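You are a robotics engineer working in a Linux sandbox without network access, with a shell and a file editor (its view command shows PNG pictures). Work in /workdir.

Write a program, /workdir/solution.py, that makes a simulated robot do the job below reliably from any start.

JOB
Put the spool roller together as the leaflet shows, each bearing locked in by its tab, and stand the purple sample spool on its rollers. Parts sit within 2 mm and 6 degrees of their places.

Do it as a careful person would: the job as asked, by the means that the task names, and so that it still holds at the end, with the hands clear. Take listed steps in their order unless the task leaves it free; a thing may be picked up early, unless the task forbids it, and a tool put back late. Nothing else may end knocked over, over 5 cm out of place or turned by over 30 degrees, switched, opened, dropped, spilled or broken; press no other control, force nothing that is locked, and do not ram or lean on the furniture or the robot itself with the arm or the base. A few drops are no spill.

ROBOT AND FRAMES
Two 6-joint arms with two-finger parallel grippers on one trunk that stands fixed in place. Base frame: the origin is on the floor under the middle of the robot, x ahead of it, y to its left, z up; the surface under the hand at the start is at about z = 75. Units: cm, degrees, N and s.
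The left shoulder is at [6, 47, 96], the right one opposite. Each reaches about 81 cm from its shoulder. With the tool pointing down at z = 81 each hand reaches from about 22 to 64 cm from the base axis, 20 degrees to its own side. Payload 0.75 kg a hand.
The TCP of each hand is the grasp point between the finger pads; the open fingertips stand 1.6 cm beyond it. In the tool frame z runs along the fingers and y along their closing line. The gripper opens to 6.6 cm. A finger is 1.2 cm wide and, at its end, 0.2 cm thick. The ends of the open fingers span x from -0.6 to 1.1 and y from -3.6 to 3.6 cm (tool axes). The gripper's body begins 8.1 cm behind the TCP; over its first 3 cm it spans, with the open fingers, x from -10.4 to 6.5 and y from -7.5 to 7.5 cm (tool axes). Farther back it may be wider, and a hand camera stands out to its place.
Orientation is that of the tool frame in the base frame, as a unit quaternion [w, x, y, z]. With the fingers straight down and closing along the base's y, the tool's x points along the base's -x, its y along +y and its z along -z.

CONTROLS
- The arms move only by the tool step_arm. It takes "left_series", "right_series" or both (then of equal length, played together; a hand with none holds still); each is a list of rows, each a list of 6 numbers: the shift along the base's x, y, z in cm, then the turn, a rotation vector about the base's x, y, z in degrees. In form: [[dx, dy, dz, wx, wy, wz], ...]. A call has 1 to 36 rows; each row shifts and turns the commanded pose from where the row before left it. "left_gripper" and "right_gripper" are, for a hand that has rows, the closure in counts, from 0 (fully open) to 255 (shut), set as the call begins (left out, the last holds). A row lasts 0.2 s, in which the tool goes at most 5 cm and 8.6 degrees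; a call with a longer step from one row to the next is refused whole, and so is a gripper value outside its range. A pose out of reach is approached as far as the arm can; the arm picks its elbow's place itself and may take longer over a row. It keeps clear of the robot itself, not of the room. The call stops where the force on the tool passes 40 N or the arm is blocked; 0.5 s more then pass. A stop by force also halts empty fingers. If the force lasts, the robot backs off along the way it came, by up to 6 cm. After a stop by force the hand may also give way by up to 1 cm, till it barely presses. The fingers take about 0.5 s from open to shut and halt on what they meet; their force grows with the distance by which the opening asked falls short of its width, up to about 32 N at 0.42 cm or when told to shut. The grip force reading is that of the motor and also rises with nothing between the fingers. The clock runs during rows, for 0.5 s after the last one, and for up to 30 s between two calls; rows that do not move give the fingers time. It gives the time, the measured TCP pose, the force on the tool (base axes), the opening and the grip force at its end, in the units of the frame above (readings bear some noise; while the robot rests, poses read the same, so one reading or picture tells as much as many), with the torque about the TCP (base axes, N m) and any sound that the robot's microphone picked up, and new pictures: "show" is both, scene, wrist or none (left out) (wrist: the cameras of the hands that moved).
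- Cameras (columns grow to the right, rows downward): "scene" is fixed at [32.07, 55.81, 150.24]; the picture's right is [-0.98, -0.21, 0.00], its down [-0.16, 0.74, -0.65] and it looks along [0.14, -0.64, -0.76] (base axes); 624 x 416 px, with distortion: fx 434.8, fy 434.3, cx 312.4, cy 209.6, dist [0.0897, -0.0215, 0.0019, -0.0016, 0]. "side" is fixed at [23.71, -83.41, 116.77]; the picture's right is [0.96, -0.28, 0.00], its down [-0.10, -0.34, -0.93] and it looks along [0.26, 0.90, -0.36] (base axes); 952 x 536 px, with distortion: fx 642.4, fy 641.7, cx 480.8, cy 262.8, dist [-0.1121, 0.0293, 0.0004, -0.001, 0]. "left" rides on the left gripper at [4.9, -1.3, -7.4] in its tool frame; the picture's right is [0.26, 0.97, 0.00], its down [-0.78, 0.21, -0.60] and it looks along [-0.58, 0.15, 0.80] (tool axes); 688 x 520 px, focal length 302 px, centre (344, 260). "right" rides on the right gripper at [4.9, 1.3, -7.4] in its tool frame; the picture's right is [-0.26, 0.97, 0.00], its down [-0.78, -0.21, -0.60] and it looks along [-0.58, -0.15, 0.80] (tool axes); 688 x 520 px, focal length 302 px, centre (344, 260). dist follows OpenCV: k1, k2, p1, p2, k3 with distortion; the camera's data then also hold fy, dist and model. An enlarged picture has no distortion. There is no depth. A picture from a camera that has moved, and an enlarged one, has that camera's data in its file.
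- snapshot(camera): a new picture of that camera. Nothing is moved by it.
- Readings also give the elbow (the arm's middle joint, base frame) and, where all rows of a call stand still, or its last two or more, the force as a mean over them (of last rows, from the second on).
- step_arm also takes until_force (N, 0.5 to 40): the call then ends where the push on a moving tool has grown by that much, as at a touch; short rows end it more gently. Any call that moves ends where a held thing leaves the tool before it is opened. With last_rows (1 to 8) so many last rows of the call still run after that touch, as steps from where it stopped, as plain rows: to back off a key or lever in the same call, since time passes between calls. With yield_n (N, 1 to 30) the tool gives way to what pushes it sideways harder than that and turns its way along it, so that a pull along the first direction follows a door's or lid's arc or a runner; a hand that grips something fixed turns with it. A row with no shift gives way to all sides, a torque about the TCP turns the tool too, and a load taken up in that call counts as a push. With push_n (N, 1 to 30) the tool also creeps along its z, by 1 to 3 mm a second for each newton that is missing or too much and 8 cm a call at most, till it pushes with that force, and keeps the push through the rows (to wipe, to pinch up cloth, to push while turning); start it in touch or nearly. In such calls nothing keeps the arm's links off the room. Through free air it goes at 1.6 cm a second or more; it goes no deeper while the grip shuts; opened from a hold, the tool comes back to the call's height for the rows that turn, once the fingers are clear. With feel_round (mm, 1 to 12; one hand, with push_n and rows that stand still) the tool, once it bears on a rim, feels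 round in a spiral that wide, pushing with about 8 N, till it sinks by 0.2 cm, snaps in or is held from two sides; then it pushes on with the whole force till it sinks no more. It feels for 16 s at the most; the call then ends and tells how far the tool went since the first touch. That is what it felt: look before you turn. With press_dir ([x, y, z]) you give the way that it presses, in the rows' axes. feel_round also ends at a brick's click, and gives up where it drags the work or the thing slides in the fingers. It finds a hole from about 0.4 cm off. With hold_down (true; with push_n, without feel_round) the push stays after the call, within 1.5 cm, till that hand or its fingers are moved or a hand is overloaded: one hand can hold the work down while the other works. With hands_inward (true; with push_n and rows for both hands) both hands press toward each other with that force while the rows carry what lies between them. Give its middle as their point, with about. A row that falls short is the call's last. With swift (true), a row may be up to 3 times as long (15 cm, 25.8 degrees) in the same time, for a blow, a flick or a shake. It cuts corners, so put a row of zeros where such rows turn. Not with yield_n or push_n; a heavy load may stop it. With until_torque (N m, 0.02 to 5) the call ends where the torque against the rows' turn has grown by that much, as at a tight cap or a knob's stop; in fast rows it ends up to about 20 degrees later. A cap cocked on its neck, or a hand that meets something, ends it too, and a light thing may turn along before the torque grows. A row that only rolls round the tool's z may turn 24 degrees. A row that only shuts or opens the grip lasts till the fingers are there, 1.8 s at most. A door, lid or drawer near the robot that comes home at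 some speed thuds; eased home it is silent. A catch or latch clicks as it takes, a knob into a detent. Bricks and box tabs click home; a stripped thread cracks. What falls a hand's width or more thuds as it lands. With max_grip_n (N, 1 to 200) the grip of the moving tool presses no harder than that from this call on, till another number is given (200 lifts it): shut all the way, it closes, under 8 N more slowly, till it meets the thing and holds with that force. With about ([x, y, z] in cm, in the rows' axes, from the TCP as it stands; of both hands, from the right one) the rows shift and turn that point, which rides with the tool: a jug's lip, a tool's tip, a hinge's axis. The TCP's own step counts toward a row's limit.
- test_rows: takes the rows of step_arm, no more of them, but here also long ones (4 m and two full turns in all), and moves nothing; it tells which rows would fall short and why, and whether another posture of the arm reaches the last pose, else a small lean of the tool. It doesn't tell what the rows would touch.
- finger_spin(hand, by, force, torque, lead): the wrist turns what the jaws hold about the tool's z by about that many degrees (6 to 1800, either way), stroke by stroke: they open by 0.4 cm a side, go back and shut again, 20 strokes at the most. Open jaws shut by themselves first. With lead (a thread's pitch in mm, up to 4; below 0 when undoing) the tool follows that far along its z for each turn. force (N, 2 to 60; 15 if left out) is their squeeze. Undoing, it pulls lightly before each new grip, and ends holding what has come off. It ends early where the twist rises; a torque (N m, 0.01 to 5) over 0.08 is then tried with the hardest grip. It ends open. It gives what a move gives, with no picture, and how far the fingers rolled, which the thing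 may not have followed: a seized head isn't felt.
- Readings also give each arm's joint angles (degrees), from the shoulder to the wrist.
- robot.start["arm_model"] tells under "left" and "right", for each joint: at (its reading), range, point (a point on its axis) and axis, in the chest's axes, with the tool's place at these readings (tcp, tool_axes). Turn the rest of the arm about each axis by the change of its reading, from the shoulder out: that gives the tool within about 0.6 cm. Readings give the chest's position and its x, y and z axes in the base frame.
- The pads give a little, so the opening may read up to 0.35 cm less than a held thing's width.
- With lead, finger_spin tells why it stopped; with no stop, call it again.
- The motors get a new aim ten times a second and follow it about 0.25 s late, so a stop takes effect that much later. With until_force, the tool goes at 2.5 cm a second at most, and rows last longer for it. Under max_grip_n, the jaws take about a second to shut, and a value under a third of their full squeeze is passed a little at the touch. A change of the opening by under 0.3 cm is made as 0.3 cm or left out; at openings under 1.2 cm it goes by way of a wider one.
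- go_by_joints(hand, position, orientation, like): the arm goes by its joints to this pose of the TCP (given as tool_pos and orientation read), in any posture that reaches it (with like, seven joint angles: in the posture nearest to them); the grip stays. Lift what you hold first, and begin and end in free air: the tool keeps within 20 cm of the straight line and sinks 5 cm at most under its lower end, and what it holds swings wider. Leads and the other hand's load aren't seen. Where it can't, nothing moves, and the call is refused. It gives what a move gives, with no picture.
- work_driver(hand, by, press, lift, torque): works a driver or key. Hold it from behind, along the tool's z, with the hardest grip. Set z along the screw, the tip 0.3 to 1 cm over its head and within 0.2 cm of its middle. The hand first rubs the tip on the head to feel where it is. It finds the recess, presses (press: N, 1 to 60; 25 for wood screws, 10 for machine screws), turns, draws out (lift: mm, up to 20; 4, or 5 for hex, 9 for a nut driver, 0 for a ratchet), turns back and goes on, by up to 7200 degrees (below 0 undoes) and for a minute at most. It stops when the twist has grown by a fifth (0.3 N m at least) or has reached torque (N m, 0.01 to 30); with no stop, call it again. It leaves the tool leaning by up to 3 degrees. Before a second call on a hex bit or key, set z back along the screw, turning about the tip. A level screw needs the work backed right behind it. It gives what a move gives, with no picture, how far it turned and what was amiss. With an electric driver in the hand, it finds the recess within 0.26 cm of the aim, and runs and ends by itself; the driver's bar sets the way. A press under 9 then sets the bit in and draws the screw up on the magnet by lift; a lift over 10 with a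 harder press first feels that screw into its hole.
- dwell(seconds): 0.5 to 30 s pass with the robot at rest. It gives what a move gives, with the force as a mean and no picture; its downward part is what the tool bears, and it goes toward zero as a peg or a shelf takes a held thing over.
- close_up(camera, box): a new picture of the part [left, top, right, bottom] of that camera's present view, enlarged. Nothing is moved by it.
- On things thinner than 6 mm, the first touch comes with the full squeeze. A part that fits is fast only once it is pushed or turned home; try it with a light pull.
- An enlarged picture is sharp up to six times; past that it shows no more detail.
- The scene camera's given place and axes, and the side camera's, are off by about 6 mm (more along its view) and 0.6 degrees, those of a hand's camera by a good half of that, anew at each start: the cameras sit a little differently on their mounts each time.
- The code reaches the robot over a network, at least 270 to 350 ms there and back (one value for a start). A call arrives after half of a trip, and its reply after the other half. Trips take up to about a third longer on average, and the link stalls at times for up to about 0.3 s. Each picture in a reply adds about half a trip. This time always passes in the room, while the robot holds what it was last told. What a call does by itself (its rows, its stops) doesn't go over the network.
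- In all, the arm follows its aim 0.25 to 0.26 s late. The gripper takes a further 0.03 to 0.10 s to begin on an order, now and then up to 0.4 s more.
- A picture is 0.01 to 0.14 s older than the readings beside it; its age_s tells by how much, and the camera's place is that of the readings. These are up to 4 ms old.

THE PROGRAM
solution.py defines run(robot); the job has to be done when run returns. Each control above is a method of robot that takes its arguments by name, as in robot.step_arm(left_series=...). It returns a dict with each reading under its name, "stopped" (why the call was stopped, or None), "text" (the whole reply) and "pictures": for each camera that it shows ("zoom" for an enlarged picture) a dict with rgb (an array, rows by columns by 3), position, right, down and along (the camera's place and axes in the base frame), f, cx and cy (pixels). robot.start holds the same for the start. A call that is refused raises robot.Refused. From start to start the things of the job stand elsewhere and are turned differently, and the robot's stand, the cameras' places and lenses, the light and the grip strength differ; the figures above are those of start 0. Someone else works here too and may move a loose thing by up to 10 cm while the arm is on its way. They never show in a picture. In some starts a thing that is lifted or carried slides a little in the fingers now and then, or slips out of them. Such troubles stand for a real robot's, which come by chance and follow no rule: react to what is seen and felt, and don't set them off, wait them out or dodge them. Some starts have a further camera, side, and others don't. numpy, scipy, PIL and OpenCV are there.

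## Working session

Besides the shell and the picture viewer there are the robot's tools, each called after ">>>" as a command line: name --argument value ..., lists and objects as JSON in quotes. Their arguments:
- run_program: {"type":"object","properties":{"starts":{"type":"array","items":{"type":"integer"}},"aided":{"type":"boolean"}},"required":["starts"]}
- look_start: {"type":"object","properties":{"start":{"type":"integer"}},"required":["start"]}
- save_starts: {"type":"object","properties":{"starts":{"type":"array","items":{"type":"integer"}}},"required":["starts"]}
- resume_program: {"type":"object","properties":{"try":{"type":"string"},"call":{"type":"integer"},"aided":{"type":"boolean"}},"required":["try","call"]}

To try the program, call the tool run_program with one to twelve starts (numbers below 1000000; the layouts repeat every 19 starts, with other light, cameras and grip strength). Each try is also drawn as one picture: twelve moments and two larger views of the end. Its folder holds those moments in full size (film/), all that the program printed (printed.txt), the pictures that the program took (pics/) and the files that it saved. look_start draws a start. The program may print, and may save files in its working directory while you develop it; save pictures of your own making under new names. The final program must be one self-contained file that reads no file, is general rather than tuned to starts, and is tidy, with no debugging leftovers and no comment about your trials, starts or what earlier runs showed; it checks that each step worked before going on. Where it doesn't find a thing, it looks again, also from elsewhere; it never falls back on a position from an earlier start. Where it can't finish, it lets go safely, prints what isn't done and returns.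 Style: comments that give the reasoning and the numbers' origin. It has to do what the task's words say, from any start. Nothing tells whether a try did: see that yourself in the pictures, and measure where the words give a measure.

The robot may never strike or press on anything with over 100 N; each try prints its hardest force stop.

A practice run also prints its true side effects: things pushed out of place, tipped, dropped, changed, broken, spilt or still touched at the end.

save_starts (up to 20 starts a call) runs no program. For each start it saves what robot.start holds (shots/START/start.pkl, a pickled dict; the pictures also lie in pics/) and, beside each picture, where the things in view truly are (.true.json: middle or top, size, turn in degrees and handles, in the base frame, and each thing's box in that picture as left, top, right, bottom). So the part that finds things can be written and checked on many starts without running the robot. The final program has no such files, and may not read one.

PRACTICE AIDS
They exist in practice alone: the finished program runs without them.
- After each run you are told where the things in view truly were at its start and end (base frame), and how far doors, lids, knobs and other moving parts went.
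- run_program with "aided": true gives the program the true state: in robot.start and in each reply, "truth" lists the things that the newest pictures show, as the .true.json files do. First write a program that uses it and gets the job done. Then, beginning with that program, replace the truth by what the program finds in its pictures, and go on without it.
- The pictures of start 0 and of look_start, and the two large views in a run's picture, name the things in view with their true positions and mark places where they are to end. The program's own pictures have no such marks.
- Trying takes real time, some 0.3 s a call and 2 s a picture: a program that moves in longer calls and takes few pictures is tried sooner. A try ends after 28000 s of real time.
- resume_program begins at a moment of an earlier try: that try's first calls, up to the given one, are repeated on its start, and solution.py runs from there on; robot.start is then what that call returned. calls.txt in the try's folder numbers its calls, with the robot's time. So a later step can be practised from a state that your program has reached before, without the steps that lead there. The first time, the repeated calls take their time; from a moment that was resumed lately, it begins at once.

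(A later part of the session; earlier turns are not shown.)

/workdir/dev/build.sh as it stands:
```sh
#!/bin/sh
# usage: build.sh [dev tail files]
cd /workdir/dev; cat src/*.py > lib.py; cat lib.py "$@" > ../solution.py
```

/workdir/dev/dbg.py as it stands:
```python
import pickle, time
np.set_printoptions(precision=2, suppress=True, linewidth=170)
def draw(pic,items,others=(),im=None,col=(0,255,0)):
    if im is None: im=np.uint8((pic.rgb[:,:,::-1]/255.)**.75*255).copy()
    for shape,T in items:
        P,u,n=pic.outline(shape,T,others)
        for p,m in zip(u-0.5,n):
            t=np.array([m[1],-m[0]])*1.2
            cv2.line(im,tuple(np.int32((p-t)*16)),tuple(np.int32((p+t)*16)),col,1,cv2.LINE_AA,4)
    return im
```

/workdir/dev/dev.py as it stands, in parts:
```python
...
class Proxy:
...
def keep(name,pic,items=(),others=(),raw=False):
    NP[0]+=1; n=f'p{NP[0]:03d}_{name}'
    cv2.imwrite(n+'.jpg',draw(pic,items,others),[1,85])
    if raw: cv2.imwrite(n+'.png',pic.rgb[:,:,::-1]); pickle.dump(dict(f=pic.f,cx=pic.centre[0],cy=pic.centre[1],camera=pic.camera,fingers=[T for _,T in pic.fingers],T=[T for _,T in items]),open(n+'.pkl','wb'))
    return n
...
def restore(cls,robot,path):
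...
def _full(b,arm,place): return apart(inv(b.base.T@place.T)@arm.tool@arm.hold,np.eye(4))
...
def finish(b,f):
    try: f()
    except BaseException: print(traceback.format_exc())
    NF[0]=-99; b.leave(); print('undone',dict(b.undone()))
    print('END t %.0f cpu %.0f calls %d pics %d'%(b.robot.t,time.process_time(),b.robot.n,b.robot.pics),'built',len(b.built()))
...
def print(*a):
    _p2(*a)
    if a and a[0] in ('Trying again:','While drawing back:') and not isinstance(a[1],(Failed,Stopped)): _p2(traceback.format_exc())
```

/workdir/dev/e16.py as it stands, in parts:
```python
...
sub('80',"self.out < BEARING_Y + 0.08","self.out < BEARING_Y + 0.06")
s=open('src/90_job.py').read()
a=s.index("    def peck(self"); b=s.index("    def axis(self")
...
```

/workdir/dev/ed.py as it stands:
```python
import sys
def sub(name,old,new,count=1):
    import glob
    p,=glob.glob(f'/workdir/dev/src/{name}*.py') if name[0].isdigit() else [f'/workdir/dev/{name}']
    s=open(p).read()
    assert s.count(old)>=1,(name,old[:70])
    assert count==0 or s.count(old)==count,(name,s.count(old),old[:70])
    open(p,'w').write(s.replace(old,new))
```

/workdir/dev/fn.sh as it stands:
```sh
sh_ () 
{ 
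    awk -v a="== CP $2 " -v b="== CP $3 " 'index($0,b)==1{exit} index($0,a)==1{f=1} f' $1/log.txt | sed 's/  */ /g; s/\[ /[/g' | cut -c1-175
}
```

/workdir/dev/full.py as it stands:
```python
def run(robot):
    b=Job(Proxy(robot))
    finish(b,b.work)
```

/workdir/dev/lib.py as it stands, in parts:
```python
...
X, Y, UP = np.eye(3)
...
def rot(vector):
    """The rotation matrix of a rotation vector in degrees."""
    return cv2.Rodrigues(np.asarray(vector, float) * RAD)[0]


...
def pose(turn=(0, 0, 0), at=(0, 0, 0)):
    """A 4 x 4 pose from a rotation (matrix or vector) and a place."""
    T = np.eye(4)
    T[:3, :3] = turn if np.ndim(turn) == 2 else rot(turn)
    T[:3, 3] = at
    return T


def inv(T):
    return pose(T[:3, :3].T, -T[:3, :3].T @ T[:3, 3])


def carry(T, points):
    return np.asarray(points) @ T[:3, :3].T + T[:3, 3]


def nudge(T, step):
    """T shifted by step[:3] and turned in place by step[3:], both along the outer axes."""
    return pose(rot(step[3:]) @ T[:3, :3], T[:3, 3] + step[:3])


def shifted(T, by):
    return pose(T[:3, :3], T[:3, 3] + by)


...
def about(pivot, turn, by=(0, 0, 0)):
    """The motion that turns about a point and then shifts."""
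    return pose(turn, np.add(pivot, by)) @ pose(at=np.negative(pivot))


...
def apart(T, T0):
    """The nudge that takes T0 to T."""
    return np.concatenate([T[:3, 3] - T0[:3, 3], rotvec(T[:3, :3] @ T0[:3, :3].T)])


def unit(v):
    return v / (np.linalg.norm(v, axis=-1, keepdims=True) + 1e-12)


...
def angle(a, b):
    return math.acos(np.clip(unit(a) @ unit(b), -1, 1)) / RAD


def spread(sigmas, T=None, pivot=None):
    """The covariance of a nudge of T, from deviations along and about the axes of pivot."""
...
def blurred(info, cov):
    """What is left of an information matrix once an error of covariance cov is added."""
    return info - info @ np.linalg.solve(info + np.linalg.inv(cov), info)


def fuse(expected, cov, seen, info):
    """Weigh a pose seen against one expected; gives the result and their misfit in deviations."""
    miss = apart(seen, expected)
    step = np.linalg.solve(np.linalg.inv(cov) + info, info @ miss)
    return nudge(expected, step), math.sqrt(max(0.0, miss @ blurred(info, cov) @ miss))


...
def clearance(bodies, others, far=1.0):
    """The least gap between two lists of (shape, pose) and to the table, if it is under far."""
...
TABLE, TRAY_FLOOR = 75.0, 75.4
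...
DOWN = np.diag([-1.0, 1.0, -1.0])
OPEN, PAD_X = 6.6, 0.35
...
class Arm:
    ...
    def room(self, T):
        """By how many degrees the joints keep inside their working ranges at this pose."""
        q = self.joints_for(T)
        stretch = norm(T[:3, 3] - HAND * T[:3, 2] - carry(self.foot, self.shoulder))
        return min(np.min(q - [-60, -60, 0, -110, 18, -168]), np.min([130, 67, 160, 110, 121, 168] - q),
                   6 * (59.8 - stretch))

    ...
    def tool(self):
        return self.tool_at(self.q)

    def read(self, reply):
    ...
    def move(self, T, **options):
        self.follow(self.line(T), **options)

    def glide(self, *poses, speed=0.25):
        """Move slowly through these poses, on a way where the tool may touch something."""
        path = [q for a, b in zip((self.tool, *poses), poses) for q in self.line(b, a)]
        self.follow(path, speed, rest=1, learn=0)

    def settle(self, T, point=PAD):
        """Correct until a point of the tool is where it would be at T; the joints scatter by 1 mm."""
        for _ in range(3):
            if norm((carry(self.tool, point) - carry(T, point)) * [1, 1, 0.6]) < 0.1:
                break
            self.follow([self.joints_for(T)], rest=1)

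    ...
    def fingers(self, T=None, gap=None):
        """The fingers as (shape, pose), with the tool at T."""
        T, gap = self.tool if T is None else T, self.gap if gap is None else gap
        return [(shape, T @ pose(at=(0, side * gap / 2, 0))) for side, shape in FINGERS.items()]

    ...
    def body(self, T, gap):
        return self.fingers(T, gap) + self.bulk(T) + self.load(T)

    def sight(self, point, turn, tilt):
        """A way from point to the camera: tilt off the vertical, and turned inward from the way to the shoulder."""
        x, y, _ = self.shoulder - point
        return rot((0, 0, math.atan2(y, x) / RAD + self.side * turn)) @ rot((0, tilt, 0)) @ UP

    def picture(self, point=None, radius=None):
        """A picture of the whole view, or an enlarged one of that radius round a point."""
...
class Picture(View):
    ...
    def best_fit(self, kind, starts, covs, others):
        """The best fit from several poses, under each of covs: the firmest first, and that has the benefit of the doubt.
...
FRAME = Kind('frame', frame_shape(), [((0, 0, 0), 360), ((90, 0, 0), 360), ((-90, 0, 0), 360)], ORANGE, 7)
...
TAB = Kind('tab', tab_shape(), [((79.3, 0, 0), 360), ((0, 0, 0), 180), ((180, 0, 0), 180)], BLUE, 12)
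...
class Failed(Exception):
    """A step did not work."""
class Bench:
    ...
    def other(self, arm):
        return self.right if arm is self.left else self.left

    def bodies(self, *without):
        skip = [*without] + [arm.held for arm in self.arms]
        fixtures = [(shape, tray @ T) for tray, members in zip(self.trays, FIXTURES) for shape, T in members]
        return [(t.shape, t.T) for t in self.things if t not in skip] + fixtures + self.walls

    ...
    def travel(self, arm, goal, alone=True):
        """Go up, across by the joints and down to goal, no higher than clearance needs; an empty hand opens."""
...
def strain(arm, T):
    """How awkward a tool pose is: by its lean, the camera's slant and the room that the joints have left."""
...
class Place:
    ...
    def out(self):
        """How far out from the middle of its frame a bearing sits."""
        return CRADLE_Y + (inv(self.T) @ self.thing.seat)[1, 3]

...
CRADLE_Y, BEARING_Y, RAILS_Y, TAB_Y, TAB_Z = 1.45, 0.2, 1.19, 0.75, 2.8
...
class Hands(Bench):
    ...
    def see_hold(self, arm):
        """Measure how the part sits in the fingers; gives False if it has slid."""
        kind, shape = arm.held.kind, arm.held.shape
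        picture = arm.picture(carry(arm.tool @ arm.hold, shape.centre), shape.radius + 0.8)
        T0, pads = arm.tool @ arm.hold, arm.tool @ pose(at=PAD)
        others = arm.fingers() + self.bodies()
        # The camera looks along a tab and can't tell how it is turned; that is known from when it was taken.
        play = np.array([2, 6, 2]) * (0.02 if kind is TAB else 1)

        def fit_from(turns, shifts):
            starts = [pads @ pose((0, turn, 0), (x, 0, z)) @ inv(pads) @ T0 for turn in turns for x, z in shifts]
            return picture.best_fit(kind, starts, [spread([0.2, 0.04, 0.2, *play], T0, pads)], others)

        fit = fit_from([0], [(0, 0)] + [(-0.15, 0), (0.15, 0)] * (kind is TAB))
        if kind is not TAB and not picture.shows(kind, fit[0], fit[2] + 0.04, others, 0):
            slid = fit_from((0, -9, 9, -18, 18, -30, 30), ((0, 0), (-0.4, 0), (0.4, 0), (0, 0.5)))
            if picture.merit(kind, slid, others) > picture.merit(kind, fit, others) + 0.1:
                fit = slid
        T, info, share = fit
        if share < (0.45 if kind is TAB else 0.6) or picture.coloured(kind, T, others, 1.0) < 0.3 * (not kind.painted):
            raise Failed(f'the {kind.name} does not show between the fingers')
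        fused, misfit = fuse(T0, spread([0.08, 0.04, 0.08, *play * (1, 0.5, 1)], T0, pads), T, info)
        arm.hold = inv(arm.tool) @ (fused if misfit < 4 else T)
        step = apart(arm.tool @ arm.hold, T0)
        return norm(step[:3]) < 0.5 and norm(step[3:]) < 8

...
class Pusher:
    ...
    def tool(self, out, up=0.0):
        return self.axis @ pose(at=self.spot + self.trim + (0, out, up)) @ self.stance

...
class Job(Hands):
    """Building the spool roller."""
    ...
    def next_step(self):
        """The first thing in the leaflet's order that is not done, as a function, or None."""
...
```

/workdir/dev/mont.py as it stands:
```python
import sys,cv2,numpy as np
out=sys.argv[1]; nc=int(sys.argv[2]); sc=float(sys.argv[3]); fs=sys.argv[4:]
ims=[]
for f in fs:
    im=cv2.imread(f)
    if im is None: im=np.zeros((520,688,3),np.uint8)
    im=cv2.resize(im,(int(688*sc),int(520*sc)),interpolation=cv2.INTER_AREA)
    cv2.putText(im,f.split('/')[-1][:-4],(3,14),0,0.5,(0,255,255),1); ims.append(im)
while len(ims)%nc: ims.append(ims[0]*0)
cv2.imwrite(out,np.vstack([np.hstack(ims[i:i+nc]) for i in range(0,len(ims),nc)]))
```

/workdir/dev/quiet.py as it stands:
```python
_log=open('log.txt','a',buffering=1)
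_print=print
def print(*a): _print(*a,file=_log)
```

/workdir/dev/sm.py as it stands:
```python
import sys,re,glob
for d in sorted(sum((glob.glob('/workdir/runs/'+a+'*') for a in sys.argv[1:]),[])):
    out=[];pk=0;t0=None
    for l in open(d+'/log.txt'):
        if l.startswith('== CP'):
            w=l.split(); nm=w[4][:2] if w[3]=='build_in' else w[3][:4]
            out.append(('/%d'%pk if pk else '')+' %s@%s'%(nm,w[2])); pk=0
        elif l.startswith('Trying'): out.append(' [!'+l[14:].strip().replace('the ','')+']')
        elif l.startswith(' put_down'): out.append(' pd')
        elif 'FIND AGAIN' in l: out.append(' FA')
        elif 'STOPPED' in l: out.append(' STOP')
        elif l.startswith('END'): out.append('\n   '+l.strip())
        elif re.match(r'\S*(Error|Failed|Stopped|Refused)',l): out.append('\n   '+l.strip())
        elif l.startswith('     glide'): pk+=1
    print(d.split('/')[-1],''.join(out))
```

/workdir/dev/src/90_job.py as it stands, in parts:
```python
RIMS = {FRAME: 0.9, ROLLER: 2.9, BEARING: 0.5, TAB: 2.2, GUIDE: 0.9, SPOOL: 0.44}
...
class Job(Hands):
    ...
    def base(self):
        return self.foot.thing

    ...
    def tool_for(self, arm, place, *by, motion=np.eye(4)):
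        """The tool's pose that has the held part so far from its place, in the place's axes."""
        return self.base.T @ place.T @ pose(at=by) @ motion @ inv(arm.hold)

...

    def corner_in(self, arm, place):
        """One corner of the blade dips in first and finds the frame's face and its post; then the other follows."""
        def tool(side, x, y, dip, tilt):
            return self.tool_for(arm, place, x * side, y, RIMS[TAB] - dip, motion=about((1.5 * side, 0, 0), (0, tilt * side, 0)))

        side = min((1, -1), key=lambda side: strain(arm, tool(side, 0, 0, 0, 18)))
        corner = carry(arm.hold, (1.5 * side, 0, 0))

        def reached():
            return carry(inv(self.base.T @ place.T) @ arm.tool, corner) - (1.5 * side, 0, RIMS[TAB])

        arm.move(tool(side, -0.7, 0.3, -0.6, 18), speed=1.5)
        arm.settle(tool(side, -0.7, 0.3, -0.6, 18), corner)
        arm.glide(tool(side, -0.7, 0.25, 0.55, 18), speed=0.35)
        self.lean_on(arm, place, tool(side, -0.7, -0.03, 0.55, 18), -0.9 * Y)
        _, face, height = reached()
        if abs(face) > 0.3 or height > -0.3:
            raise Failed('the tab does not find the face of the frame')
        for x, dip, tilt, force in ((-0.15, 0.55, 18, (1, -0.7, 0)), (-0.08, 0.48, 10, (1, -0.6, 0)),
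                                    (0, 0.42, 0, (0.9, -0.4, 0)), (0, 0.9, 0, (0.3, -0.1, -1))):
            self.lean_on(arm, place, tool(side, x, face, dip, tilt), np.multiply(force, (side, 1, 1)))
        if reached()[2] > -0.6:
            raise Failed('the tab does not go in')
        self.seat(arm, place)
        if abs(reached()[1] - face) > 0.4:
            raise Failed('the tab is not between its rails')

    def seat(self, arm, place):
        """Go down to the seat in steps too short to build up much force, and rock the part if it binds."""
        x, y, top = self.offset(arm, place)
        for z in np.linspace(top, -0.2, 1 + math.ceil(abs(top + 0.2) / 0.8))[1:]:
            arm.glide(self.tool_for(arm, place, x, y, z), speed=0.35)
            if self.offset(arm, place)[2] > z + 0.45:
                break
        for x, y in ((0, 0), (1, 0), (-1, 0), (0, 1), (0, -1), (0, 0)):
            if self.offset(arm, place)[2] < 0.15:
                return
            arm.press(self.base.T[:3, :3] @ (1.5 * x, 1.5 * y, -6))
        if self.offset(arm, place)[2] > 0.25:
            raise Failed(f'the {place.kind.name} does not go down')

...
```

View /tmp/h.png

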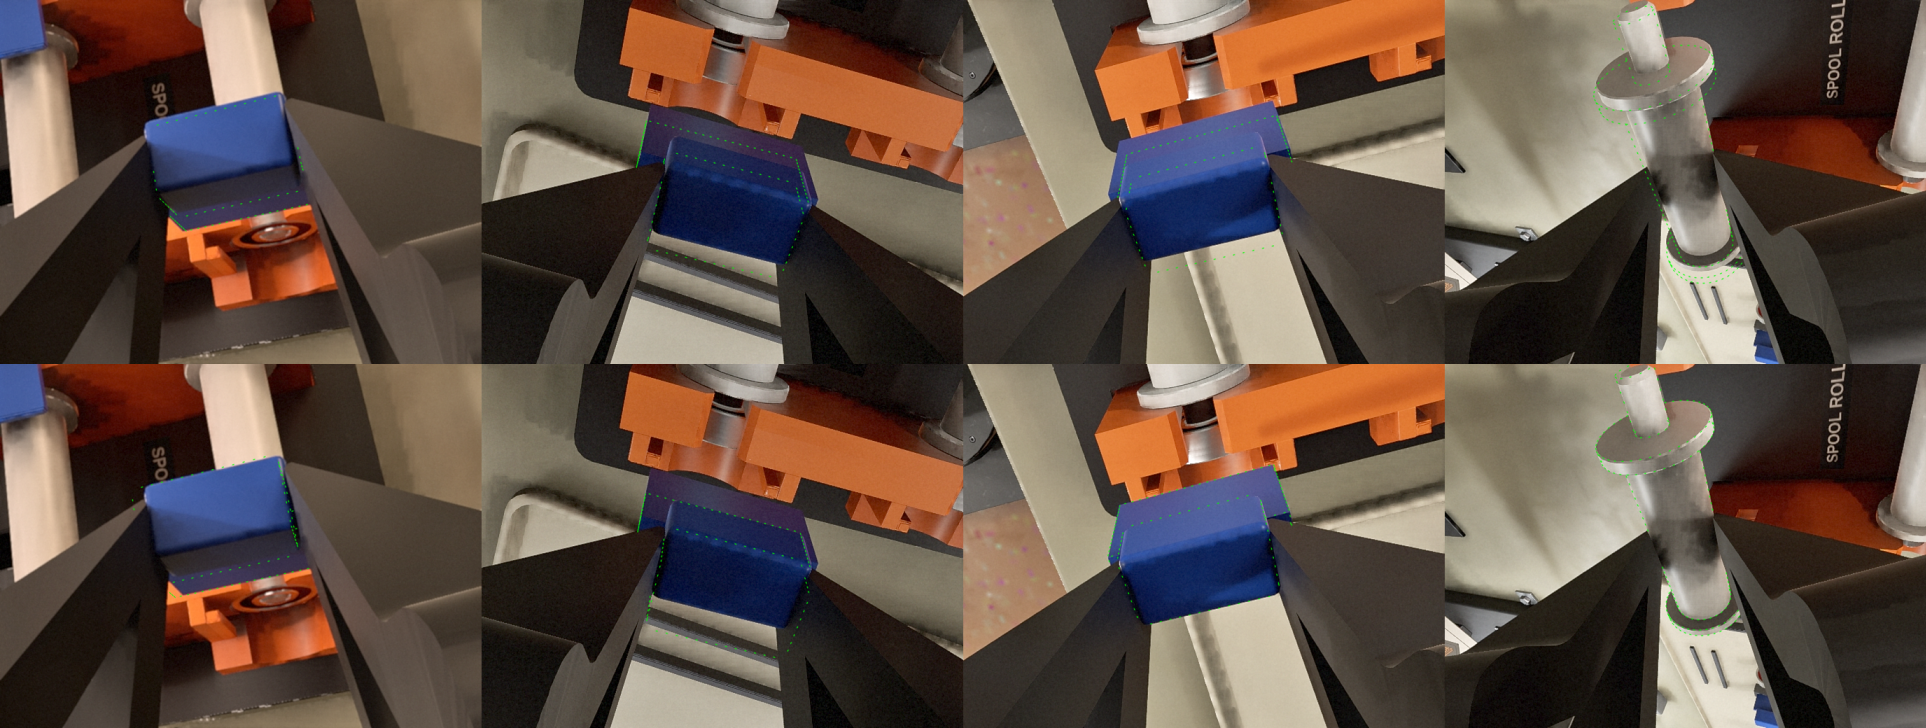

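```bash
cd /workdir/dev; grep -l "restore(" *.py | head -20; cat x.py | head -0; cat e17.py | head -30; cd ../runs; . ../dev/fn.sh; sh_ 022_start76 637 682 | head -60; grep "== CP" 022_start76/log.txt | tail -14
```

```text
dev.py
e10.py
e11.py
e12.py
e7.py
e8.py
e9.py
ld.py
olddev.py
from ed import sub
sub('90',"""        place.thing, thing.seat = thing, place.T
        self.let_go(arm)
""","""        self.let_go(arm)
        place.thing, thing.seat = thing, place.T
""")
sub('90',"""            if thing and thing.seat is not None:
                self.let_go(arm)
            elif thing and arm.gap""","""            if thing and arm.gap""")
sub('85',"""        thing = arm.held
        arm.put_off()
        arm.press(np.zeros(3))
        T, others = arm.tool, self.bodies(thing)
""","""        thing, arm.sag = arm.held, arm.empty_sag.copy()
        arm.press(np.zeros(3))
        T, others = arm.tool, self.bodies()
""")
sub('85',"""clearance(arm.fingers(T, gap), others))))
""","""clearance(arm.fingers(T, gap), others))))
        arm.put_off()
""")
sub('90',"""    def stand_by(self, pair):
        \"\"\"Bring each hand before the bearing on its side; the nearer one first, as it is in the other's way.\"\"\"
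        pushers = [Pusher(arm, self.axis(place)) for arm, place in zip(self.arms, pair)]
""","""    def stand_by(self, pushers):
        \"\"\"Bring each hand before the bearing on its side; the nearer one first, as it is in the other's way.\"\"\"
""")
sub('90',"""alone=False)
        return pushers
""","""alone=False)
== CP 508 build_in tab t 1022 cpu 68 pics 141
== CP 541 build_in tab t 1084 cpu 70 pics 148
== CP 563 build_in tab t 1119 cpu 71 pics 154
== CP 569 build_in tab t 1126 cpu 72 pics 157
== CP 587 build_in tab t 1158 cpu 73 pics 162
== CP 618 build_in tab t 1215 cpu 75 pics 169
== CP 670 build_in tab t 1326 cpu 80 pics 179
== CP 682 build_in tab t 1349 cpu 80 pics 181
== CP 707 build_in tab t 1397 cpu 82 pics 185
== CP 737 build_in tab t 1451 cpu 84 pics 192
== CP 785 build_in tab t 1556 cpu 88 pics 202
== CP 797 build_in tab t 1579 cpu 88 pics 204
== CP 821 build_in tab t 1626 cpu 90 pics 208
== CP 847 build_in tab t 1675 cpu 92 pics 213
```

```bash
cd /workdir/dev; cat > e19.py <<'EOF'
class Done(BaseException): pass
def witness(b,arm,place,tag,views=((0,45,16),(70,50,16),(-60,45,16))):
    o=b.other(arm); T0=arm.tool@arm.hold; c=carry(T0,(0,0,1.0))
    park=b.park; b.park=lambda a: None
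    for turn,tilt,d in views:
        way=o.sight(c,turn,tilt); eye=o.mount[:3,3]; line=unit(np.array([PAD_X,0,6.0])-eye); best=None
        others=b.bodies()+arm.body(arm.tool,arm.gap)
        ps=[]
        for dist in (d,d+4,d+8):
          for yaw,pitch,roll in itertools.product(range(-180,180,15),range(-30,61,10),(-25,0,25)):
            R=rot((0,0,yaw))@rot((0,-pitch,0))@rot((roll,0,0))@DOWN; T=pose(R,c-R@(eye+line*dist)); off=angle(-R@line,way)
            if off<25 and T[2,3]>TABLE+7: ps.append((off+.1*abs(roll)+dist,T))
        for _,T in sorted(ps,key=lambda p:p[0]):
            if o.room(T)>2 and clearance(o.body(T,OPEN),others,2.5)>=2.5: best=T; break
        if best is None: print('no witness view',turn); continue
        b.travel(o,best,alone=False)
        p=o.picture(c,4.0); hid=p.fingers+arm.fingers()
        fr=place.anchors[0].thing
        F,_,sf=p.best_fit(FRAME,[fr.T],[spread([.3,.3,.3,2,2,2])],hid+b.bodies(fr)+[(TAB.shape,T0)])
        T,_,st=p.best_fit(TAB,[nudge(T0,apart(F,fr.T)*[1,1,1,0,0,0])@about((0,0,3.1),(a,0,0)) for a in (0,-8,8,-16,16)],[spread([.3,.3,.3,4,4,4])],hid+b.bodies())
        P=F@inv(fr.seat)@place.T
        print(tag,turn,'believed',_full(b,arm,place),'seen',apart(inv(P)@T,np.eye(4)),'shares %.2f %.2f'%(sf,st),'frame',apart(inv(fr.T)@F,np.eye(4)),keep('wit',p,[(TAB.shape,T),(FRAME.shape,F)],hid,True))
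    b.park=park
def run(robot):
    b=restore(Job,Proxy(robot),'/workdir/runs/022_start76/cp_670.pkl')
    lo=Job.lean_on; n=[0]
    def lean_on(self,arm,place,T,force):
        lo(self,arm,place,T,force); n[0]+=1
        if n[0]==4:
            witness(self,arm,place,'tilt0'); raise Done
    Job.lean_on=lean_on
    try: b.next_step()()
    except BaseException: print(traceback.format_exc())
EOF
./build.sh dbg.py quiet.py dev.py e19.py
```

```text
(no output)
```

>>> resume_program --try "022_start76" --call 670

```text
start 76: the program ran to its end; ended at 1378 s after 21 calls; force stops 0; side effects: sr key10 is still touched; picture: runs/023_start76/film.png
truly, at the start (base frame, cm): roller base middle [52.6, -4.0, 75.7], turned -78.0 degrees; side frame middle [47.2, 10.9, 77.9], turned 91.0 degrees; roller middle [53.2, 19.4, 76.7], turned -89.0 degrees; small bearing middle [42.0, 16.1, 76.5], turned -89.0 degrees; locking tab middle [41.4, 20.9, 77.2], turned -89.0 degrees; small bearing middle [47.0, 16.3, 76.5], turned -89.0 degrees; locking tab middle [46.9, 21.1, 77.2], turned -89.0 degrees; side frame middle [46.5, -18.5, 77.9], turned -93.0 degrees; roller middle [53.3, -31.1, 76.7], turned -123.0 degrees; small bearing middle [42.8, -22.0, 76.5], turned -51.0 degrees; locking tab middle [42.3, -33.4, 75.9], turned 32.0 degrees; small bearing middle [46.3, -23.8, 76.5], turned -93.0 degrees; locking tab middle [46.4, -33.1, 75.9], turned -10.0 degrees; filament guide middle [46.7, 31.3, 77.7], turned -89.0 degrees; sample spool middle [45.5, -39.6, 82.0], turned -93.0 degrees; spool tray middle [45.9, -30.8, 75.6], turned -93.0 degrees
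truly, at the end (base frame, cm): roller base middle [42.8, -2.0, 75.7], turned -89.0 degrees; side frame middle [42.8, 2.4, 77.9], turned 91.0 degrees; roller middle [45.8, -1.8, 78.8], turned -89.0 degrees; small bearing middle [39.8, 2.0, 78.8], turned -89.0 degrees; locking tab middle [45.8, 2.7, 80.0], turned -89.0 degrees; small bearing middle [45.8, 2.1, 78.8], turned -89.0 degrees; locking tab middle [39.8, 2.6, 80.0], turned -89.0 degrees; side frame middle [42.9, -6.2, 78.0], turned -89.0 degrees; roller middle [39.8, -1.9, 78.8], turned 91.0 degrees; small bearing middle [39.9, -5.7, 78.8], turned 91.0 degrees; locking tab middle [45.9, -6.1, 81.7], turned 92.0 degrees; small bearing middle [45.9, -5.6, 78.8], turned 91.0 degrees; locking tab middle [46.7, -33.1, 75.9], turned -9.0 degrees; filament guide middle [47.1, 31.1, 77.7], turned -88.0 degrees; sample spool middle [45.6, -39.6, 82.0], turned -93.0 degrees; spool tray middle [46.0, -30.8, 75.6], turned -93.0 degrees
```

```bash
cd /workdir/runs/023_start76; sed 's/  */ /g; s/\[ /[/g' log.txt | cut -c1-220; ls *.jpg; python3 ../../dev/mont.py /tmp/m.png 3 0.9 *wit.jpg
```

```text
== CP 670 build_in tab t 0 cpu 1 pics 0
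 hold 672 True [0.02 -0.01 -0.02 0. 0. 0. ] raw [0.04 -0.01 -0.05 -0. 0.01 0. ] lean 61 sp 0.00 sh 0.78 vw 0.49 col 0.85 p001_hold
 assembly 674 right True [0.02 0.01 0.01 0.32 0.17 0.12] z 75.03 whole 0.76 sp 0.11 sh 0.84 vw 0.48 col 0.90 p002_asm
 corner_in 675
 glide 680 [-0.66 0.36 2.04 0.02 18.09 -0.46] F [-2.5 -2.5 1.8]
 lean 681 [-0.27 -0.1 1.9 -0.06 17.62 0.18] F [-3.6 -2.2 1.6]
 lean 682 [0.12 -0.22 2.11 0.06 17.85 -0.22] F [5.9 -0.1 -2.1]
 lean 683 [0.2 -0.25 1.96 -0.03 9.93 0.21] F [-1.6 -3.1 2. ]
 lean 684 [0.22 -0.2 1.67 -0.25 -0.36 0.04] F [-3.9 -3.4 1.9]
tilt0 0 believed [0.22 -0.2 1.67 -0.25 -0.36 0.04] seen [-0.05 0.11 1.59 -1.83 -0.81 1.71] shares 0.93 0.98 frame [0.11 0.03 0.02 2.45 -0.24 -0.08] p003_wit
tilt0 70 believed [0.22 -0.2 1.67 -0.25 -0.36 0.04] seen [0.09 0.01 1.65 -3.02 -2.91 0.68] shares 0.96 0.90 frame [0.17 0. 0.08 2.89 -0.37 0.26] p004_wit
tilt0 -60 believed [0.22 -0.2 1.67 -0.25 -0.36 0.04] seen [0.05 0.05 1.56 -2.92 -2.06 0.78] shares 0.92 0.98 frame [0.09 0.11 0.01 3.23 0.06 0.27] p005_wit
Traceback (most recent call last):
 File "solution.py", line 2250, in run
 try: b.next_step()()
 ~~~~~~~~~~~~~^^
 File "solution.py", line 1937, in build_in
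 {ROLLER: self.tilt_in, BEARING: self.cradle, TAB: self.corner_in}.get(kind, self.peck)(arm, place)
 ~~~~~~~~~~~~~~~~~~~~~~~~~~~~~~~~~~~~~~~~~~~~~~~~~~~~~~~~~~~~~~~~~~~~~~~~~~~~~~~~~~~~~~^^^^^^^^^^^^
 File "solution.py", line 2165, in g
 try: r=f(self,*a,**k)
 ~^^^^^^^^^^^^^
 File "solution.py", line 1909, in corner_in
 self.lean_on(arm, place, tool(side, x, face, dip, tilt), np.multiply(force, (side, 1, 1)))
 ~~~~~~~~~~~~^^^^^^^^^^^^^^^^^^^^^^^^^^^^^^^^^^^^^^^^^^^^^^^^^^^^^^^^^^^^^^^^^^^^^^^^^^^^^^
 File "solution.py", line 2248, in lean_on
 witness(self,arm,place,'tilt0'); raise Done
 ^^^^^^^^^^
<run_path>.Done

p001_hold.jpg
p002_asm.jpg
p003_wit.jpg
p004_wit.jpg
p005_wit.jpg
```

View /tmp/m.png

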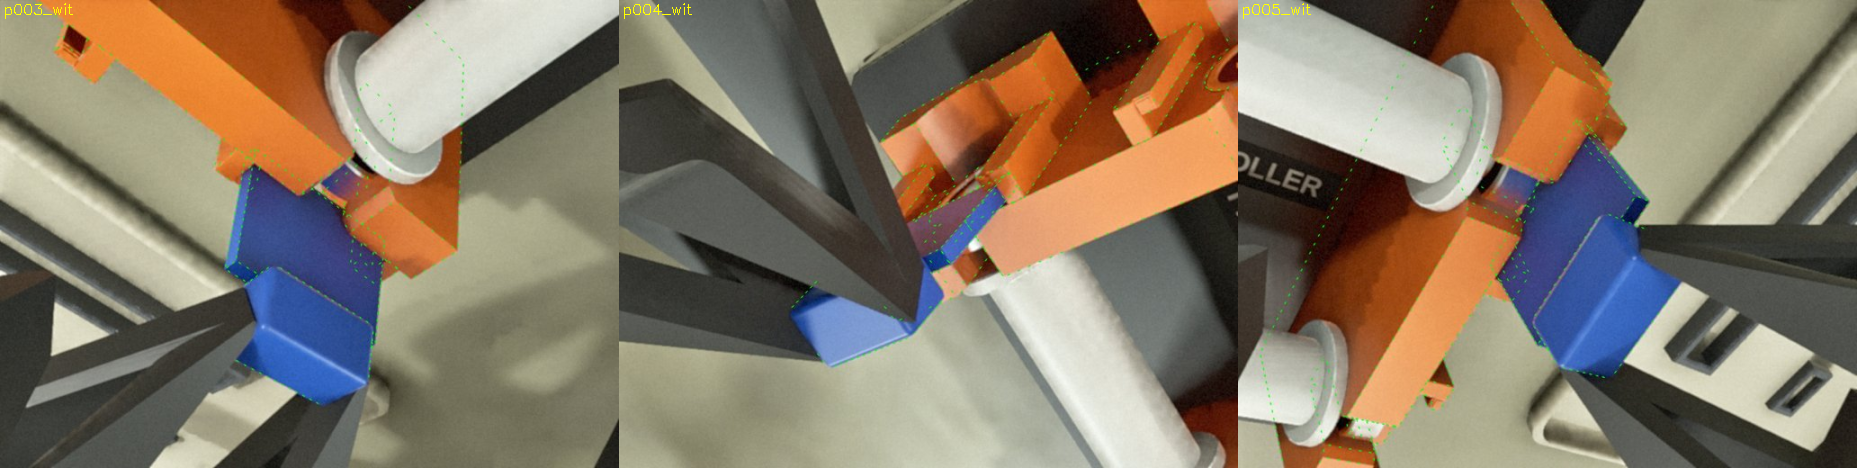

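```bash
cd /workdir/dev; cat > x.py <<'EOF'
from ed import sub
import re
s=open('src/90_job.py').read()
a=s.index('    def corner_in(self'); b=s.index('    def seat(self')
new='''    def corner_in(self, arm, place):
        """One corner of the blade dips in first and finds the frame's face and its post; then the other follows.

        The channel is only 0.5 mm wider and 0.6 mm thicker than the blade, less than the joints scatter.
        """
        def tool(side, x, y, dip, tilt, swing=0.0):
            """The first corner so far toward its post, out and under the rim; the other one raised and swung out."""
            turn = np.array([0, tilt, -swing]) * side
            return self.tool_for(arm, place, x * side, y, RIMS[TAB] - dip, motion=about((1.5 * side, 0, 0), turn))

        def corner():
            tab = inv(self.base.T @ place.T) @ arm.tool @ arm.hold
            return carry(tab, (1.5 * side, 0, 0)) * (side, 1, 1) - (1.5, 0, RIMS[TAB])

        def feel(at, way, force, what):
            """Step from at along way till the corner is stopped; gives where that is."""
            for _ in range(6):
                before = corner()[:2] @ way
                self.lean_on(arm, place, tool(side, *(at + (before + 0.25 - at @ way) * way), 0.5, 18), (side, 1, 1) * force)
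                if corner()[:2] @ way < before + 0.08 and corner()[2] < -0.15:
                    return at + ((corner()[:2] - at) @ way) * way
            raise Failed(f'the tab does not find {what}')

        side = min((1, -1), key=lambda side: strain(arm, tool(side, 0, 0, 0, 18)))
        # How far the tab hangs out of the fingers shows by a touch on top of the frame.
        arm.move(tool(side, -0.4, -TAB_Y, -0.9, 18), speed=1.5)
        arm.settle(tool(side, -0.4, -TAB_Y, -0.9, 18))
        arm.glide(tool(side, -0.4, -TAB_Y, 0.35, 18))
        arm.hold = inv(arm.tool) @ shifted(arm.tool @ arm.hold, -np.clip(corner()[2], -0.2, 0.6) * UP)
        arm.glide(tool(side, -0.4, -TAB_Y, -0.6, 18), tool(side, -0.75, 0.45, -0.6, 18), speed=0.6)
        arm.settle(tool(side, -0.75, 0.45, -0.6, 18), carry(arm.hold, (1.5 * side, 0, 0)))
        arm.glide(tool(side, -0.75, 0.45, 0.5, 18), speed=0.35)
        at = feel(np.array([-0.75, 0.45]), -Y[:2], -0.4 * Y, 'the face of the frame')
        post, face = feel(at, X[:2], np.array([0.7, -0.4, 0]), 'the post')
        # The second corner has room from 1 degree inward to 2 outward, and passes its post from a tilt of 10 on.
        for swing in (0.7, 3, -1.5, 5, -3.5):
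            for x, dip, tilt in ((0.07, 0.38, 10), (0.12, 0.38, 5), (0.12, 0.7, 5)):
                self.lean_on(arm, place, tool(side, post + x, face, dip, tilt, swing), (0.9 * side, -0.4, 0))
            if corner()[2] < -0.45:
                break
        else:
            raise Failed('the tab does not go in')
        self.lean_on(arm, place, tool(side, post + 0.12, face + 0.05, 1.0, 0, swing / 2), (0.3 * side, 0, -1))
        self.seat(arm, place)
        if abs(corner()[1] - face - 0.2) > 0.45:
            raise Failed('the tab is not between its rails')

'''
open('src/90_job.py','w').write(s[:a]+new+s[b:])
sub('85','''        fused, misfit = fuse(T0, spread([0.08, 0.04, 0.08, *play * (1, 0.5, 1)], T0, pads), T, info)
        arm.hold = inv(arm.tool) @ (fused if misfit < 4 else T)
''','''        if kind is TAB:
            sight = np.r_[unit(pads[:3, 3] - picture.camera[:3, 3]), 0, 0, 0]
            info = blurred(info, np.outer(sight, sight) + spread([0.03] * 6))
        fused, misfit = fuse(T0, spread([0.08, 0.04, 0.08, *play * (1, 0.5, 1)], T0, pads), T, info)
        arm.hold = inv(arm.tool) @ (fused if misfit < 4 or kind is TAB else T)
''')
sub('85',"can't tell how it is turned; that is known from when it was taken.","can't tell its turn or distance; those are known from when it was taken.")
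EOF
python3 x.py; cat > e19.py <<'EOF'
def run(robot):
    b=restore(Job,Proxy(robot),'/workdir/runs/022_start76/cp_670.pkl')
    finish(b,b.work)
EOF
./build.sh dbg.py quiet.py dev.py e19.py; python3 lint.py;  timeout 550 python3 thold.py tab "[(0,0)]"
```

```text
undefined set()
attrs set()
unused ['run'] []
turn 0 dz 0 n 55 bad 0 median abs [0.04 0.02 0.03 0.   0.02 0.  ]
```

>>> resume_program --try "022_start76" --call 670

```text
start 76: the program ran to its end; ended at 1910 s after 280 calls; force stops 0; side effects: none; picture: runs/024_start76/film.png
truly, at the start (base frame, cm): roller base middle [52.6, -4.0, 75.7], turned -78.0 degrees; side frame middle [47.2, 10.9, 77.9], turned 91.0 degrees; roller middle [53.2, 19.4, 76.7], turned -89.0 degrees; small bearing middle [42.0, 16.1, 76.5], turned -89.0 degrees; locking tab middle [41.4, 20.9, 77.2], turned -89.0 degrees; small bearing middle [47.0, 16.3, 76.5], turned -89.0 degrees; locking tab middle [46.9, 21.1, 77.2], turned -89.0 degrees; side frame middle [46.5, -18.5, 77.9], turned -93.0 degrees; roller middle [53.3, -31.1, 76.7], turned -123.0 degrees; small bearing middle [42.8, -22.0, 76.5], turned -51.0 degrees; locking tab middle [42.3, -33.4, 75.9], turned 32.0 degrees; small bearing middle [46.3, -23.8, 76.5], turned -93.0 degrees; locking tab middle [46.4, -33.1, 75.9], turned -10.0 degrees; filament guide middle [46.7, 31.3, 77.7], turned -89.0 degrees; sample spool middle [45.5, -39.6, 82.0], turned -93.0 degrees; spool tray middle [45.9, -30.8, 75.6], turned -93.0 degrees
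truly, at the end (base frame, cm): roller base middle [42.4, -1.3, 75.7], turned -86.0 degrees; side frame middle [42.1, 3.0, 77.9], turned 94.0 degrees; roller middle [45.4, -1.0, 78.8], turned -86.0 degrees; locking tab middle [45.1, 3.3, 80.0], turned -86.0 degrees; locking tab middle [39.1, 2.8, 80.0], turned -86.0 degrees; side frame middle [42.7, -5.6, 77.9], turned -86.0 degrees; roller middle [39.4, -1.5, 78.8], turned 94.0 degrees; small bearing middle [39.7, -5.4, 78.8], turned 94.0 degrees; locking tab middle [39.8, -5.9, 80.0], turned 94.0 degrees; small bearing middle [45.7, -4.9, 78.8], turned 94.0 degrees; locking tab middle [45.8, -5.4, 80.0], turned 94.0 degrees; filament guide middle [36.8, -1.8, 77.7], turned -86.0 degrees; sample spool middle [42.4, -1.1, 85.5], turned 94.0 degrees; spool tray middle [46.0, -30.8, 75.6], turned -93.0 degrees; roller tray middle [47.4, 23.1, 75.6], turned -88.0 degrees; red lead middle [48.3, -57.0, 75.2]
truly, parts that move: brass insert slides from 0 (shut) to 3 (open) mm: 0 at the start, 0 to 0 on the way, 0 at the end
```

```bash
cd /workdir/runs; python3 ../dev/sm.py 024; . ../dev/fn.sh; sed 's/  */ /g; s/\[ /[/g' 024_start76/log.txt | cut -c1-130 | grep -v "^ scan\|recognise" | head -110
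```

```text
024_start76  ta@670 [!tab does not go in]/3 ta@707 [!base has been moved] ta@714 [!tab does not find post] pd/3 ta@747/5 ta@789 pd/5 gu@858 FA/10 sp@920/3 None@948 None@948
   END t 1910 cpu 29 calls 950 pics 52 built 15
== CP 670 build_in tab t 0 cpu 1 pics 0
 hold 672 True [0.01 -0.01 -0. 0. 0. 0. ] raw [0.04 -0.01 -0.06 -0. 0.02 -0. ] lean 61 sp 0.00 sh 0.82 vw 0.49 col 0.85 p001_hold
 assembly 674 right True [0.01 -0. 0.02 0.26 0.21 0.2 ] z 75.03 whole 0.78 sp 0.07 sh 0.84 vw 0.48 col 0.93 p002_asm
 corner_in 675
 glide 678 [-0.4 -0.83 2.5 -0.22 18.02 0.17] F [-3.5 -2.9 2.8]
 glide 679 [-0.55 0.51 3.2 0.13 17.87 -0.22] F [4. 2.1 -2.4]
 glide 683 [-0.68 0.45 2.18 0.12 17.93 -0.06] F [-1.9 -1.7 2.1]
 lean 684 [-0.62 0.03 2.2 -0.04 18.18 0.18] F [-3.6 -1.9 1.5]
 lean 685 [-0.77 -0.18 2.17 0.08 18.13 -0.08] F [-2.7 -3.9 1.9]
 lean 686 [-0.82 -0.2 2.14 0.26 18.24 -0.22] F [-3.8 -4.1 1.6]
 lean 687 [-0.55 -0.22 2.15 -0.04 18.11 0.04] F [4.4 -0.1 -3.3]
 lean 688 [-0.28 -0.23 2.16 0.07 18.07 0.15] F [4.4 0.6 -2.7]
 lean 689 [-0.05 -0.24 2.2 0.07 18.07 0.16] F [4.9 0.4 -3.4]
 lean 690 [0.12 -0.21 2.37 -0.04 18.32 0.11] F [5.7 2.7 -1.7]
 lean 691 [0.13 -0.21 2.38 -0.26 18.3 -0.25] F [5.4 1. 1. ]
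 lean 692 [0.14 -0.23 2.19 -0.26 10.19 -0.46] F [-2.4 -3.2 1.7]
 lean 693 [0.16 -0.24 2.05 -0.1 5.36 -0.81] F [-2.5 -3. 1.1]
 lean 694 [0.15 -0.28 1.91 -0.17 5.15 -0.69] F [-1.8 -4.8 2.5]
 lean 695 [0.27 -0.19 2.15 0.07 10.16 -2.29] F [4.9 0.3 -2.8]
 lean 696 [0.32 -0.24 2.04 -0.25 5.07 -2.6 ] F [-3. -2.8 0.7]
 lean 697 [0.28 -0.24 1.89 -0.18 5.06 -2.77] F [-1.5 -3.9 2.3]
 lean 698 [0.29 -0.36 2.03 0.07 9.53 1.6 ] F [-2.9 -1.3 0. ]
 lean 699 [0.32 -0.54 2.14 -0.26 4.82 1.63] F [-4.4 -2.7 1.7]
 lean 700 [0.29 -0.54 2.01 -0.59 5.01 1.8 ] F [1. -1.6 1.5]
 lean 701 [0.5 -0.37 2.22 0.07 9.94 -4.3 ] F [5.7 2.3 -2.6]
 lean 702 [0.5 -0.32 2.11 -0.07 4.75 -4.45] F [-2.1 -2. 2.1]
 lean 703 [0.48 -0.4 2.11 -0.48 4.93 -4.47] F [-2.6 -1.7 3.4]
 lean 704 [0.48 -0.68 2.25 -0.19 9.58 3.61] F [-2.7 -1.2 0.2]
 lean 705 [0.43 -0.71 2.16 -0.21 5.15 4.14] F [-4.2 -1.7 1.8]
 lean 706 [0.37 -0.63 2.05 -0.45 5.02 3.75] F [1.8 1.1 2.8]
Trying again: the tab does not go in
 recover 706 []
== CP 707 build_in tab t 1395 cpu 1 pics 2
 hold 709 True [-0.06 -0.01 -0.04 0. -0.01 0. ] raw [-0.09 -0.03 -0.02 0. -0.04 0.01] lean 61 sp 0.00 sh 0.80 vw 0.47 col 0.94 p00
 assembly 711 right False [0. 0. 0. 0. 0. 0.] z 75.03 whole 0.80 sp 0.00 sh 0.58 vw 0.34 col 0.70 p004_asm
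 assembly 714 left True [-0.52 0.43 -0.04 -0.03 0. 3.21] z 74.99 whole 0.87 sp 0.86 sh 1.00 vw 0.57 col 1.00 p005_asm
Trying again: the base has been moved
 recover 714 []
== CP 714 build_in tab t 1410 cpu 3 pics 5
 hold 717 True [-0.01 -0. -0.01 0. -0.01 0. ] raw [-0.04 -0.01 0.03 0.01 -0.05 0.01] lean 61 sp 0.00 sh 0.81 vw 0.47 col 0.94 p006
 assembly 719 right True [-0.03 0.06 0.03 -0.13 -0.01 0.14] z 75.02 whole 0.84 sp 0.01 sh 0.85 vw 0.46 col 0.84 p007_asm
 corner_in 720
 glide 723 [-0.38 -0.77 2.67 -0.23 18.1 -0.15] F [-2.8 -2.1 5.5]
 glide 724 [-0.68 0.44 3.23 0.13 18.1 0.21] F [3.1 2.8 -3.2]
 glide 725 [-0.58 0.48 2.03 0.11 18. 0.1 ] F [-2.9 -2.4 3. ]
 lean 726 [-0.63 0.25 2.07 0.33 17.86 0.18] F [-1.8 -2. 0.6]
 lean 727 [-0.52 -0.05 2.18 0.04 18.02 0.27] F [-1.9 -2.3 1.7]
 lean 728 [-0.59 -0.11 2.07 0.3 17.9 -0.11] F [-2.7 -4.4 1.8]
 lean 729 [-0.14 -0.2 2.24 0.07 18.23 0.45] F [3. 0. -2.1]
 lean 730 [0.1 -0.11 2.21 0.01 18.27 0.06] F [4.3 2. -3.3]
 lean 731 [0.24 -0.14 2.22 -0.22 18.28 0.06] F [3.7 1.7 -2.9]
 lean 732 [0.54 -0.12 2.3 0.16 17.94 -0.32] F [3.9 1.2 -3.1]
 lean 733 [0.68 -0.07 2.18 -0.03 17.9 -0.39] F [4. 1. 2.3]
 lean 734 [0.78 -0.09 2.34 0. 18.32 -0.15] F [5.2 1.5 -2.5]
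Trying again: the tab does not find the post
 recover 734 []
 put_down 735 tab [45.3 -21.27 75.53]
 hold 738 True [-0.01 -0.02 -0.01 -0. -0.01 -0. ] raw [-0.08 -0.05 0.11 -0. -0.13 0.01] lean 18 sp 0.00 sh 0.84 vw 0.51 col 1.00 p
 look tab True [52.45 -33.49 75.87] [0.21 -0.14 -0.15 0.36 -0.01 -1.09] sp 0.00 sh 0.94 vw 0.98 col 1.00 p009_look_tab
== CP 747 build_in tab t 1483 cpu 5 pics 9
 look tab True [52.48 -33.54 75.84] [0.03 -0.05 -0. -0.65 -0.22 0.19] sp 0.00 sh 0.90 vw 0.98 col 1.00 p010_look_tab
 take 750 right tab cost 5.5 w 2.20 gap 3.10 lean 29 [52.48 -33.54 75.84]
 last look 1.00 p011_lastlook
 took gap 2.09 miss [0. 0.06 0.06 -0.2 0. -0. ]
 hold 759 True [-0.03 -0.02 -0.03 -0. -0.01 -0. ] raw [0.05 -0.01 -0.21 -0.01 -0.09 0.02] lean 50 sp 0.00 sh 0.69 vw 0.49 col 0.62
 assembly 761 right True [0.02 0. -0.01 -0.32 0.07 -0.18] z 75.01 whole 0.77 sp 0.00 sh 0.89 vw 0.47 col 0.83 p013_asm
 corner_in 762
 glide 765 [-0.29 -0.8 2.47 0.04 17.9 -0.18] F [-0.6 -0.3 3.8]
 glide 766 [-0.6 0.45 3.24 -0.04 17.66 -0.09] F [4. 3. -2.6]
 glide 767 [-0.71 0.56 2.17 0.23 18.18 -0.22] F [0.9 -0.7 1.4]
 lean 768 [-0.36 0.27 2.05 0.13 17.59 0.23] F [-2. -2.4 0.9]
 lean 769 [-0.46 0.05 2.1 0.14 17.82 -0.06] F [-1.5 -2.2 1.3]
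 lean 770 [-0.49 -0.1 1.98 0.32 17.7 0.44] F [-3.5 -2.9 1.4]
 lean 771 [-0.54 -0.23 2. 0.47 18. 0.31] F [-2.8 -6.1 3.3]
 lean 772 [-0.53 -0.31 2. 0.4 17.93 0.34] F [-4.6 -5.3 3.4]
 lean 773 [-0.13 -0.29 2.04 0.11 17.94 0.17] F [2.9 0.4 -2.6]
 lean 774 [0.14 -0.31 2.21 -0.12 17.79 0.06] F [5.4 2.9 -1.3]
 lean 775 [0.36 -0.26 2.23 -0.15 17.83 0.13] F [5.4 2.5 -1.6]
 lean 776 [0.56 -0.3 2.38 -0.15 17.98 0.07] F [3.8 2.5 -2.2]
 lean 777 [0.6 -0.26 2.3 0.11 18.08 0.11] F [4.3 0.6 1.4]
 lean 778 [0.73 -0.36 2.05 0.23 9.92 -0.66] F [-1.7 -3. 1.4]
 lean 779 [0.74 -0.4 1.95 -0.01 4.68 -0.86] F [-2.8 -3.6 0.8]
 lean 780 [0.72 -0.4 1.81 -0.25 4.94 -0.88] F [2.8 -2.8 2.5]
 lean 781 [0.31 -0.14 1.22 0.01 0.29 -0.72] F [-1.3 -2.2 1.6]
 seat 781
 glide 782 [0.23 -0.19 0.57 0.18 -0.13 -0.44] F [-3.4 -2.5 2.6]
 glide 783 [0.24 -0.19 0.04 -0.18 0.08 -0.35] F [-0.7 0.1 4. ]
 assembly 788 right True [-0.14 0.1 -0.01 0.09 0.17 -0.64] z 75.00 whole 0.79 sp 0.01 sh 0.90 vw 0.74 col 0.98 p014_asm
 sits 789 right tab True [0.05 -0.06 -0.11 0.22 -0.39 0.2 ] sp 0.00 sh 0.92 vw 0.65 col 0.86 p015_sits
== CP 789 build_in tab t 1566 cpu 9 pics 16
 look tab True [47.16 -33.5 75.84] [0.02 0.02 0.01 -0.18 -0.07 0.17] sp 0.00 sh 0.86 vw 0.98 col 1.00 p016_look_tab
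 take 792 right tab cost 4.1 w 1.20 gap 2.20 lean 23 [47.16 -33.5 75.84]
 last look 0.95 p017_lastlook
 took gap 1.08 miss [0.09 0.09 0. 0. 0. -0. ]
 put_down 803 tab [51.84 -21.48 75.53]
 hold 806 True [-0.08 -0. -0.04 -0. -0. 0. ] raw [-0.15 -0.02 0.04 -0. -0.06 0. ] lean 22 sp 0.00 sh 0.81 vw 0.66 col 0.98 p018_ho
 look tab True [50.73 -21.5 75.84] [0.25 -0.01 -0.06 0.26 1.25 0.77] sp 0.00 sh 0.91 vw 0.98 col 1.00 p019_look_tab
 look tab True [50.74 -21.5 75.83] [0.01 0. -0.01 -0.17 0.09 0.06] sp 0.00 sh 0.97 vw 0.96 col 1.00 p020_look_tab
 take 819 right tab cost 6.2 w 2.20 gap 3.10 lean 19 [50.74 -21.5 75.83]
 last look 1.00 p021_lastlook
 took gap 2.09 miss [0. 0.03 0.01 -0.18 0. -0. ]
 hold 830 True [0.01 -0.02 -0. 0. 0.01 0. ] raw [0.06 -0.01 -0.09 -0.01 0.09 0.01] lean 60 sp 0.00 sh 0.90 vw 0.47 col 0.95 p022_h
 assembly 832 right True [0.04 -0. 0.02 0.22 -0.38 -0.13] z 75.02 whole 0.84 sp 0.00 sh 0.87 vw 0.48 col 0.88 p023_asm
 corner_in 833
 glide 836 [0.2 -0.83 2.45 -0.25 -17.9 0.11] F [-4.3 -1.6 2.2]
 glide 837 [0.6 0.41 3.29 -0. -18.13 -0.05] F [4.9 3.7 -3.3]
 glide 838 [0.84 0.49 2.13 -0. -18.11 0.34] F [0. -0.1 1.6]
 lean 839 [0.64 0.17 2.17 -0.18 -17.94 -0.04] F [-4.5 -2.4 1. ]
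 lean 840 [0.54 -0.07 2.18 -0.25 -18.06 0.22] F [-4.2 -2.7 1.3]
 lean 841 [0.62 -0.14 2.04 -0. -18.2 -0.17] F [3.2 0.7 -2.2]
```

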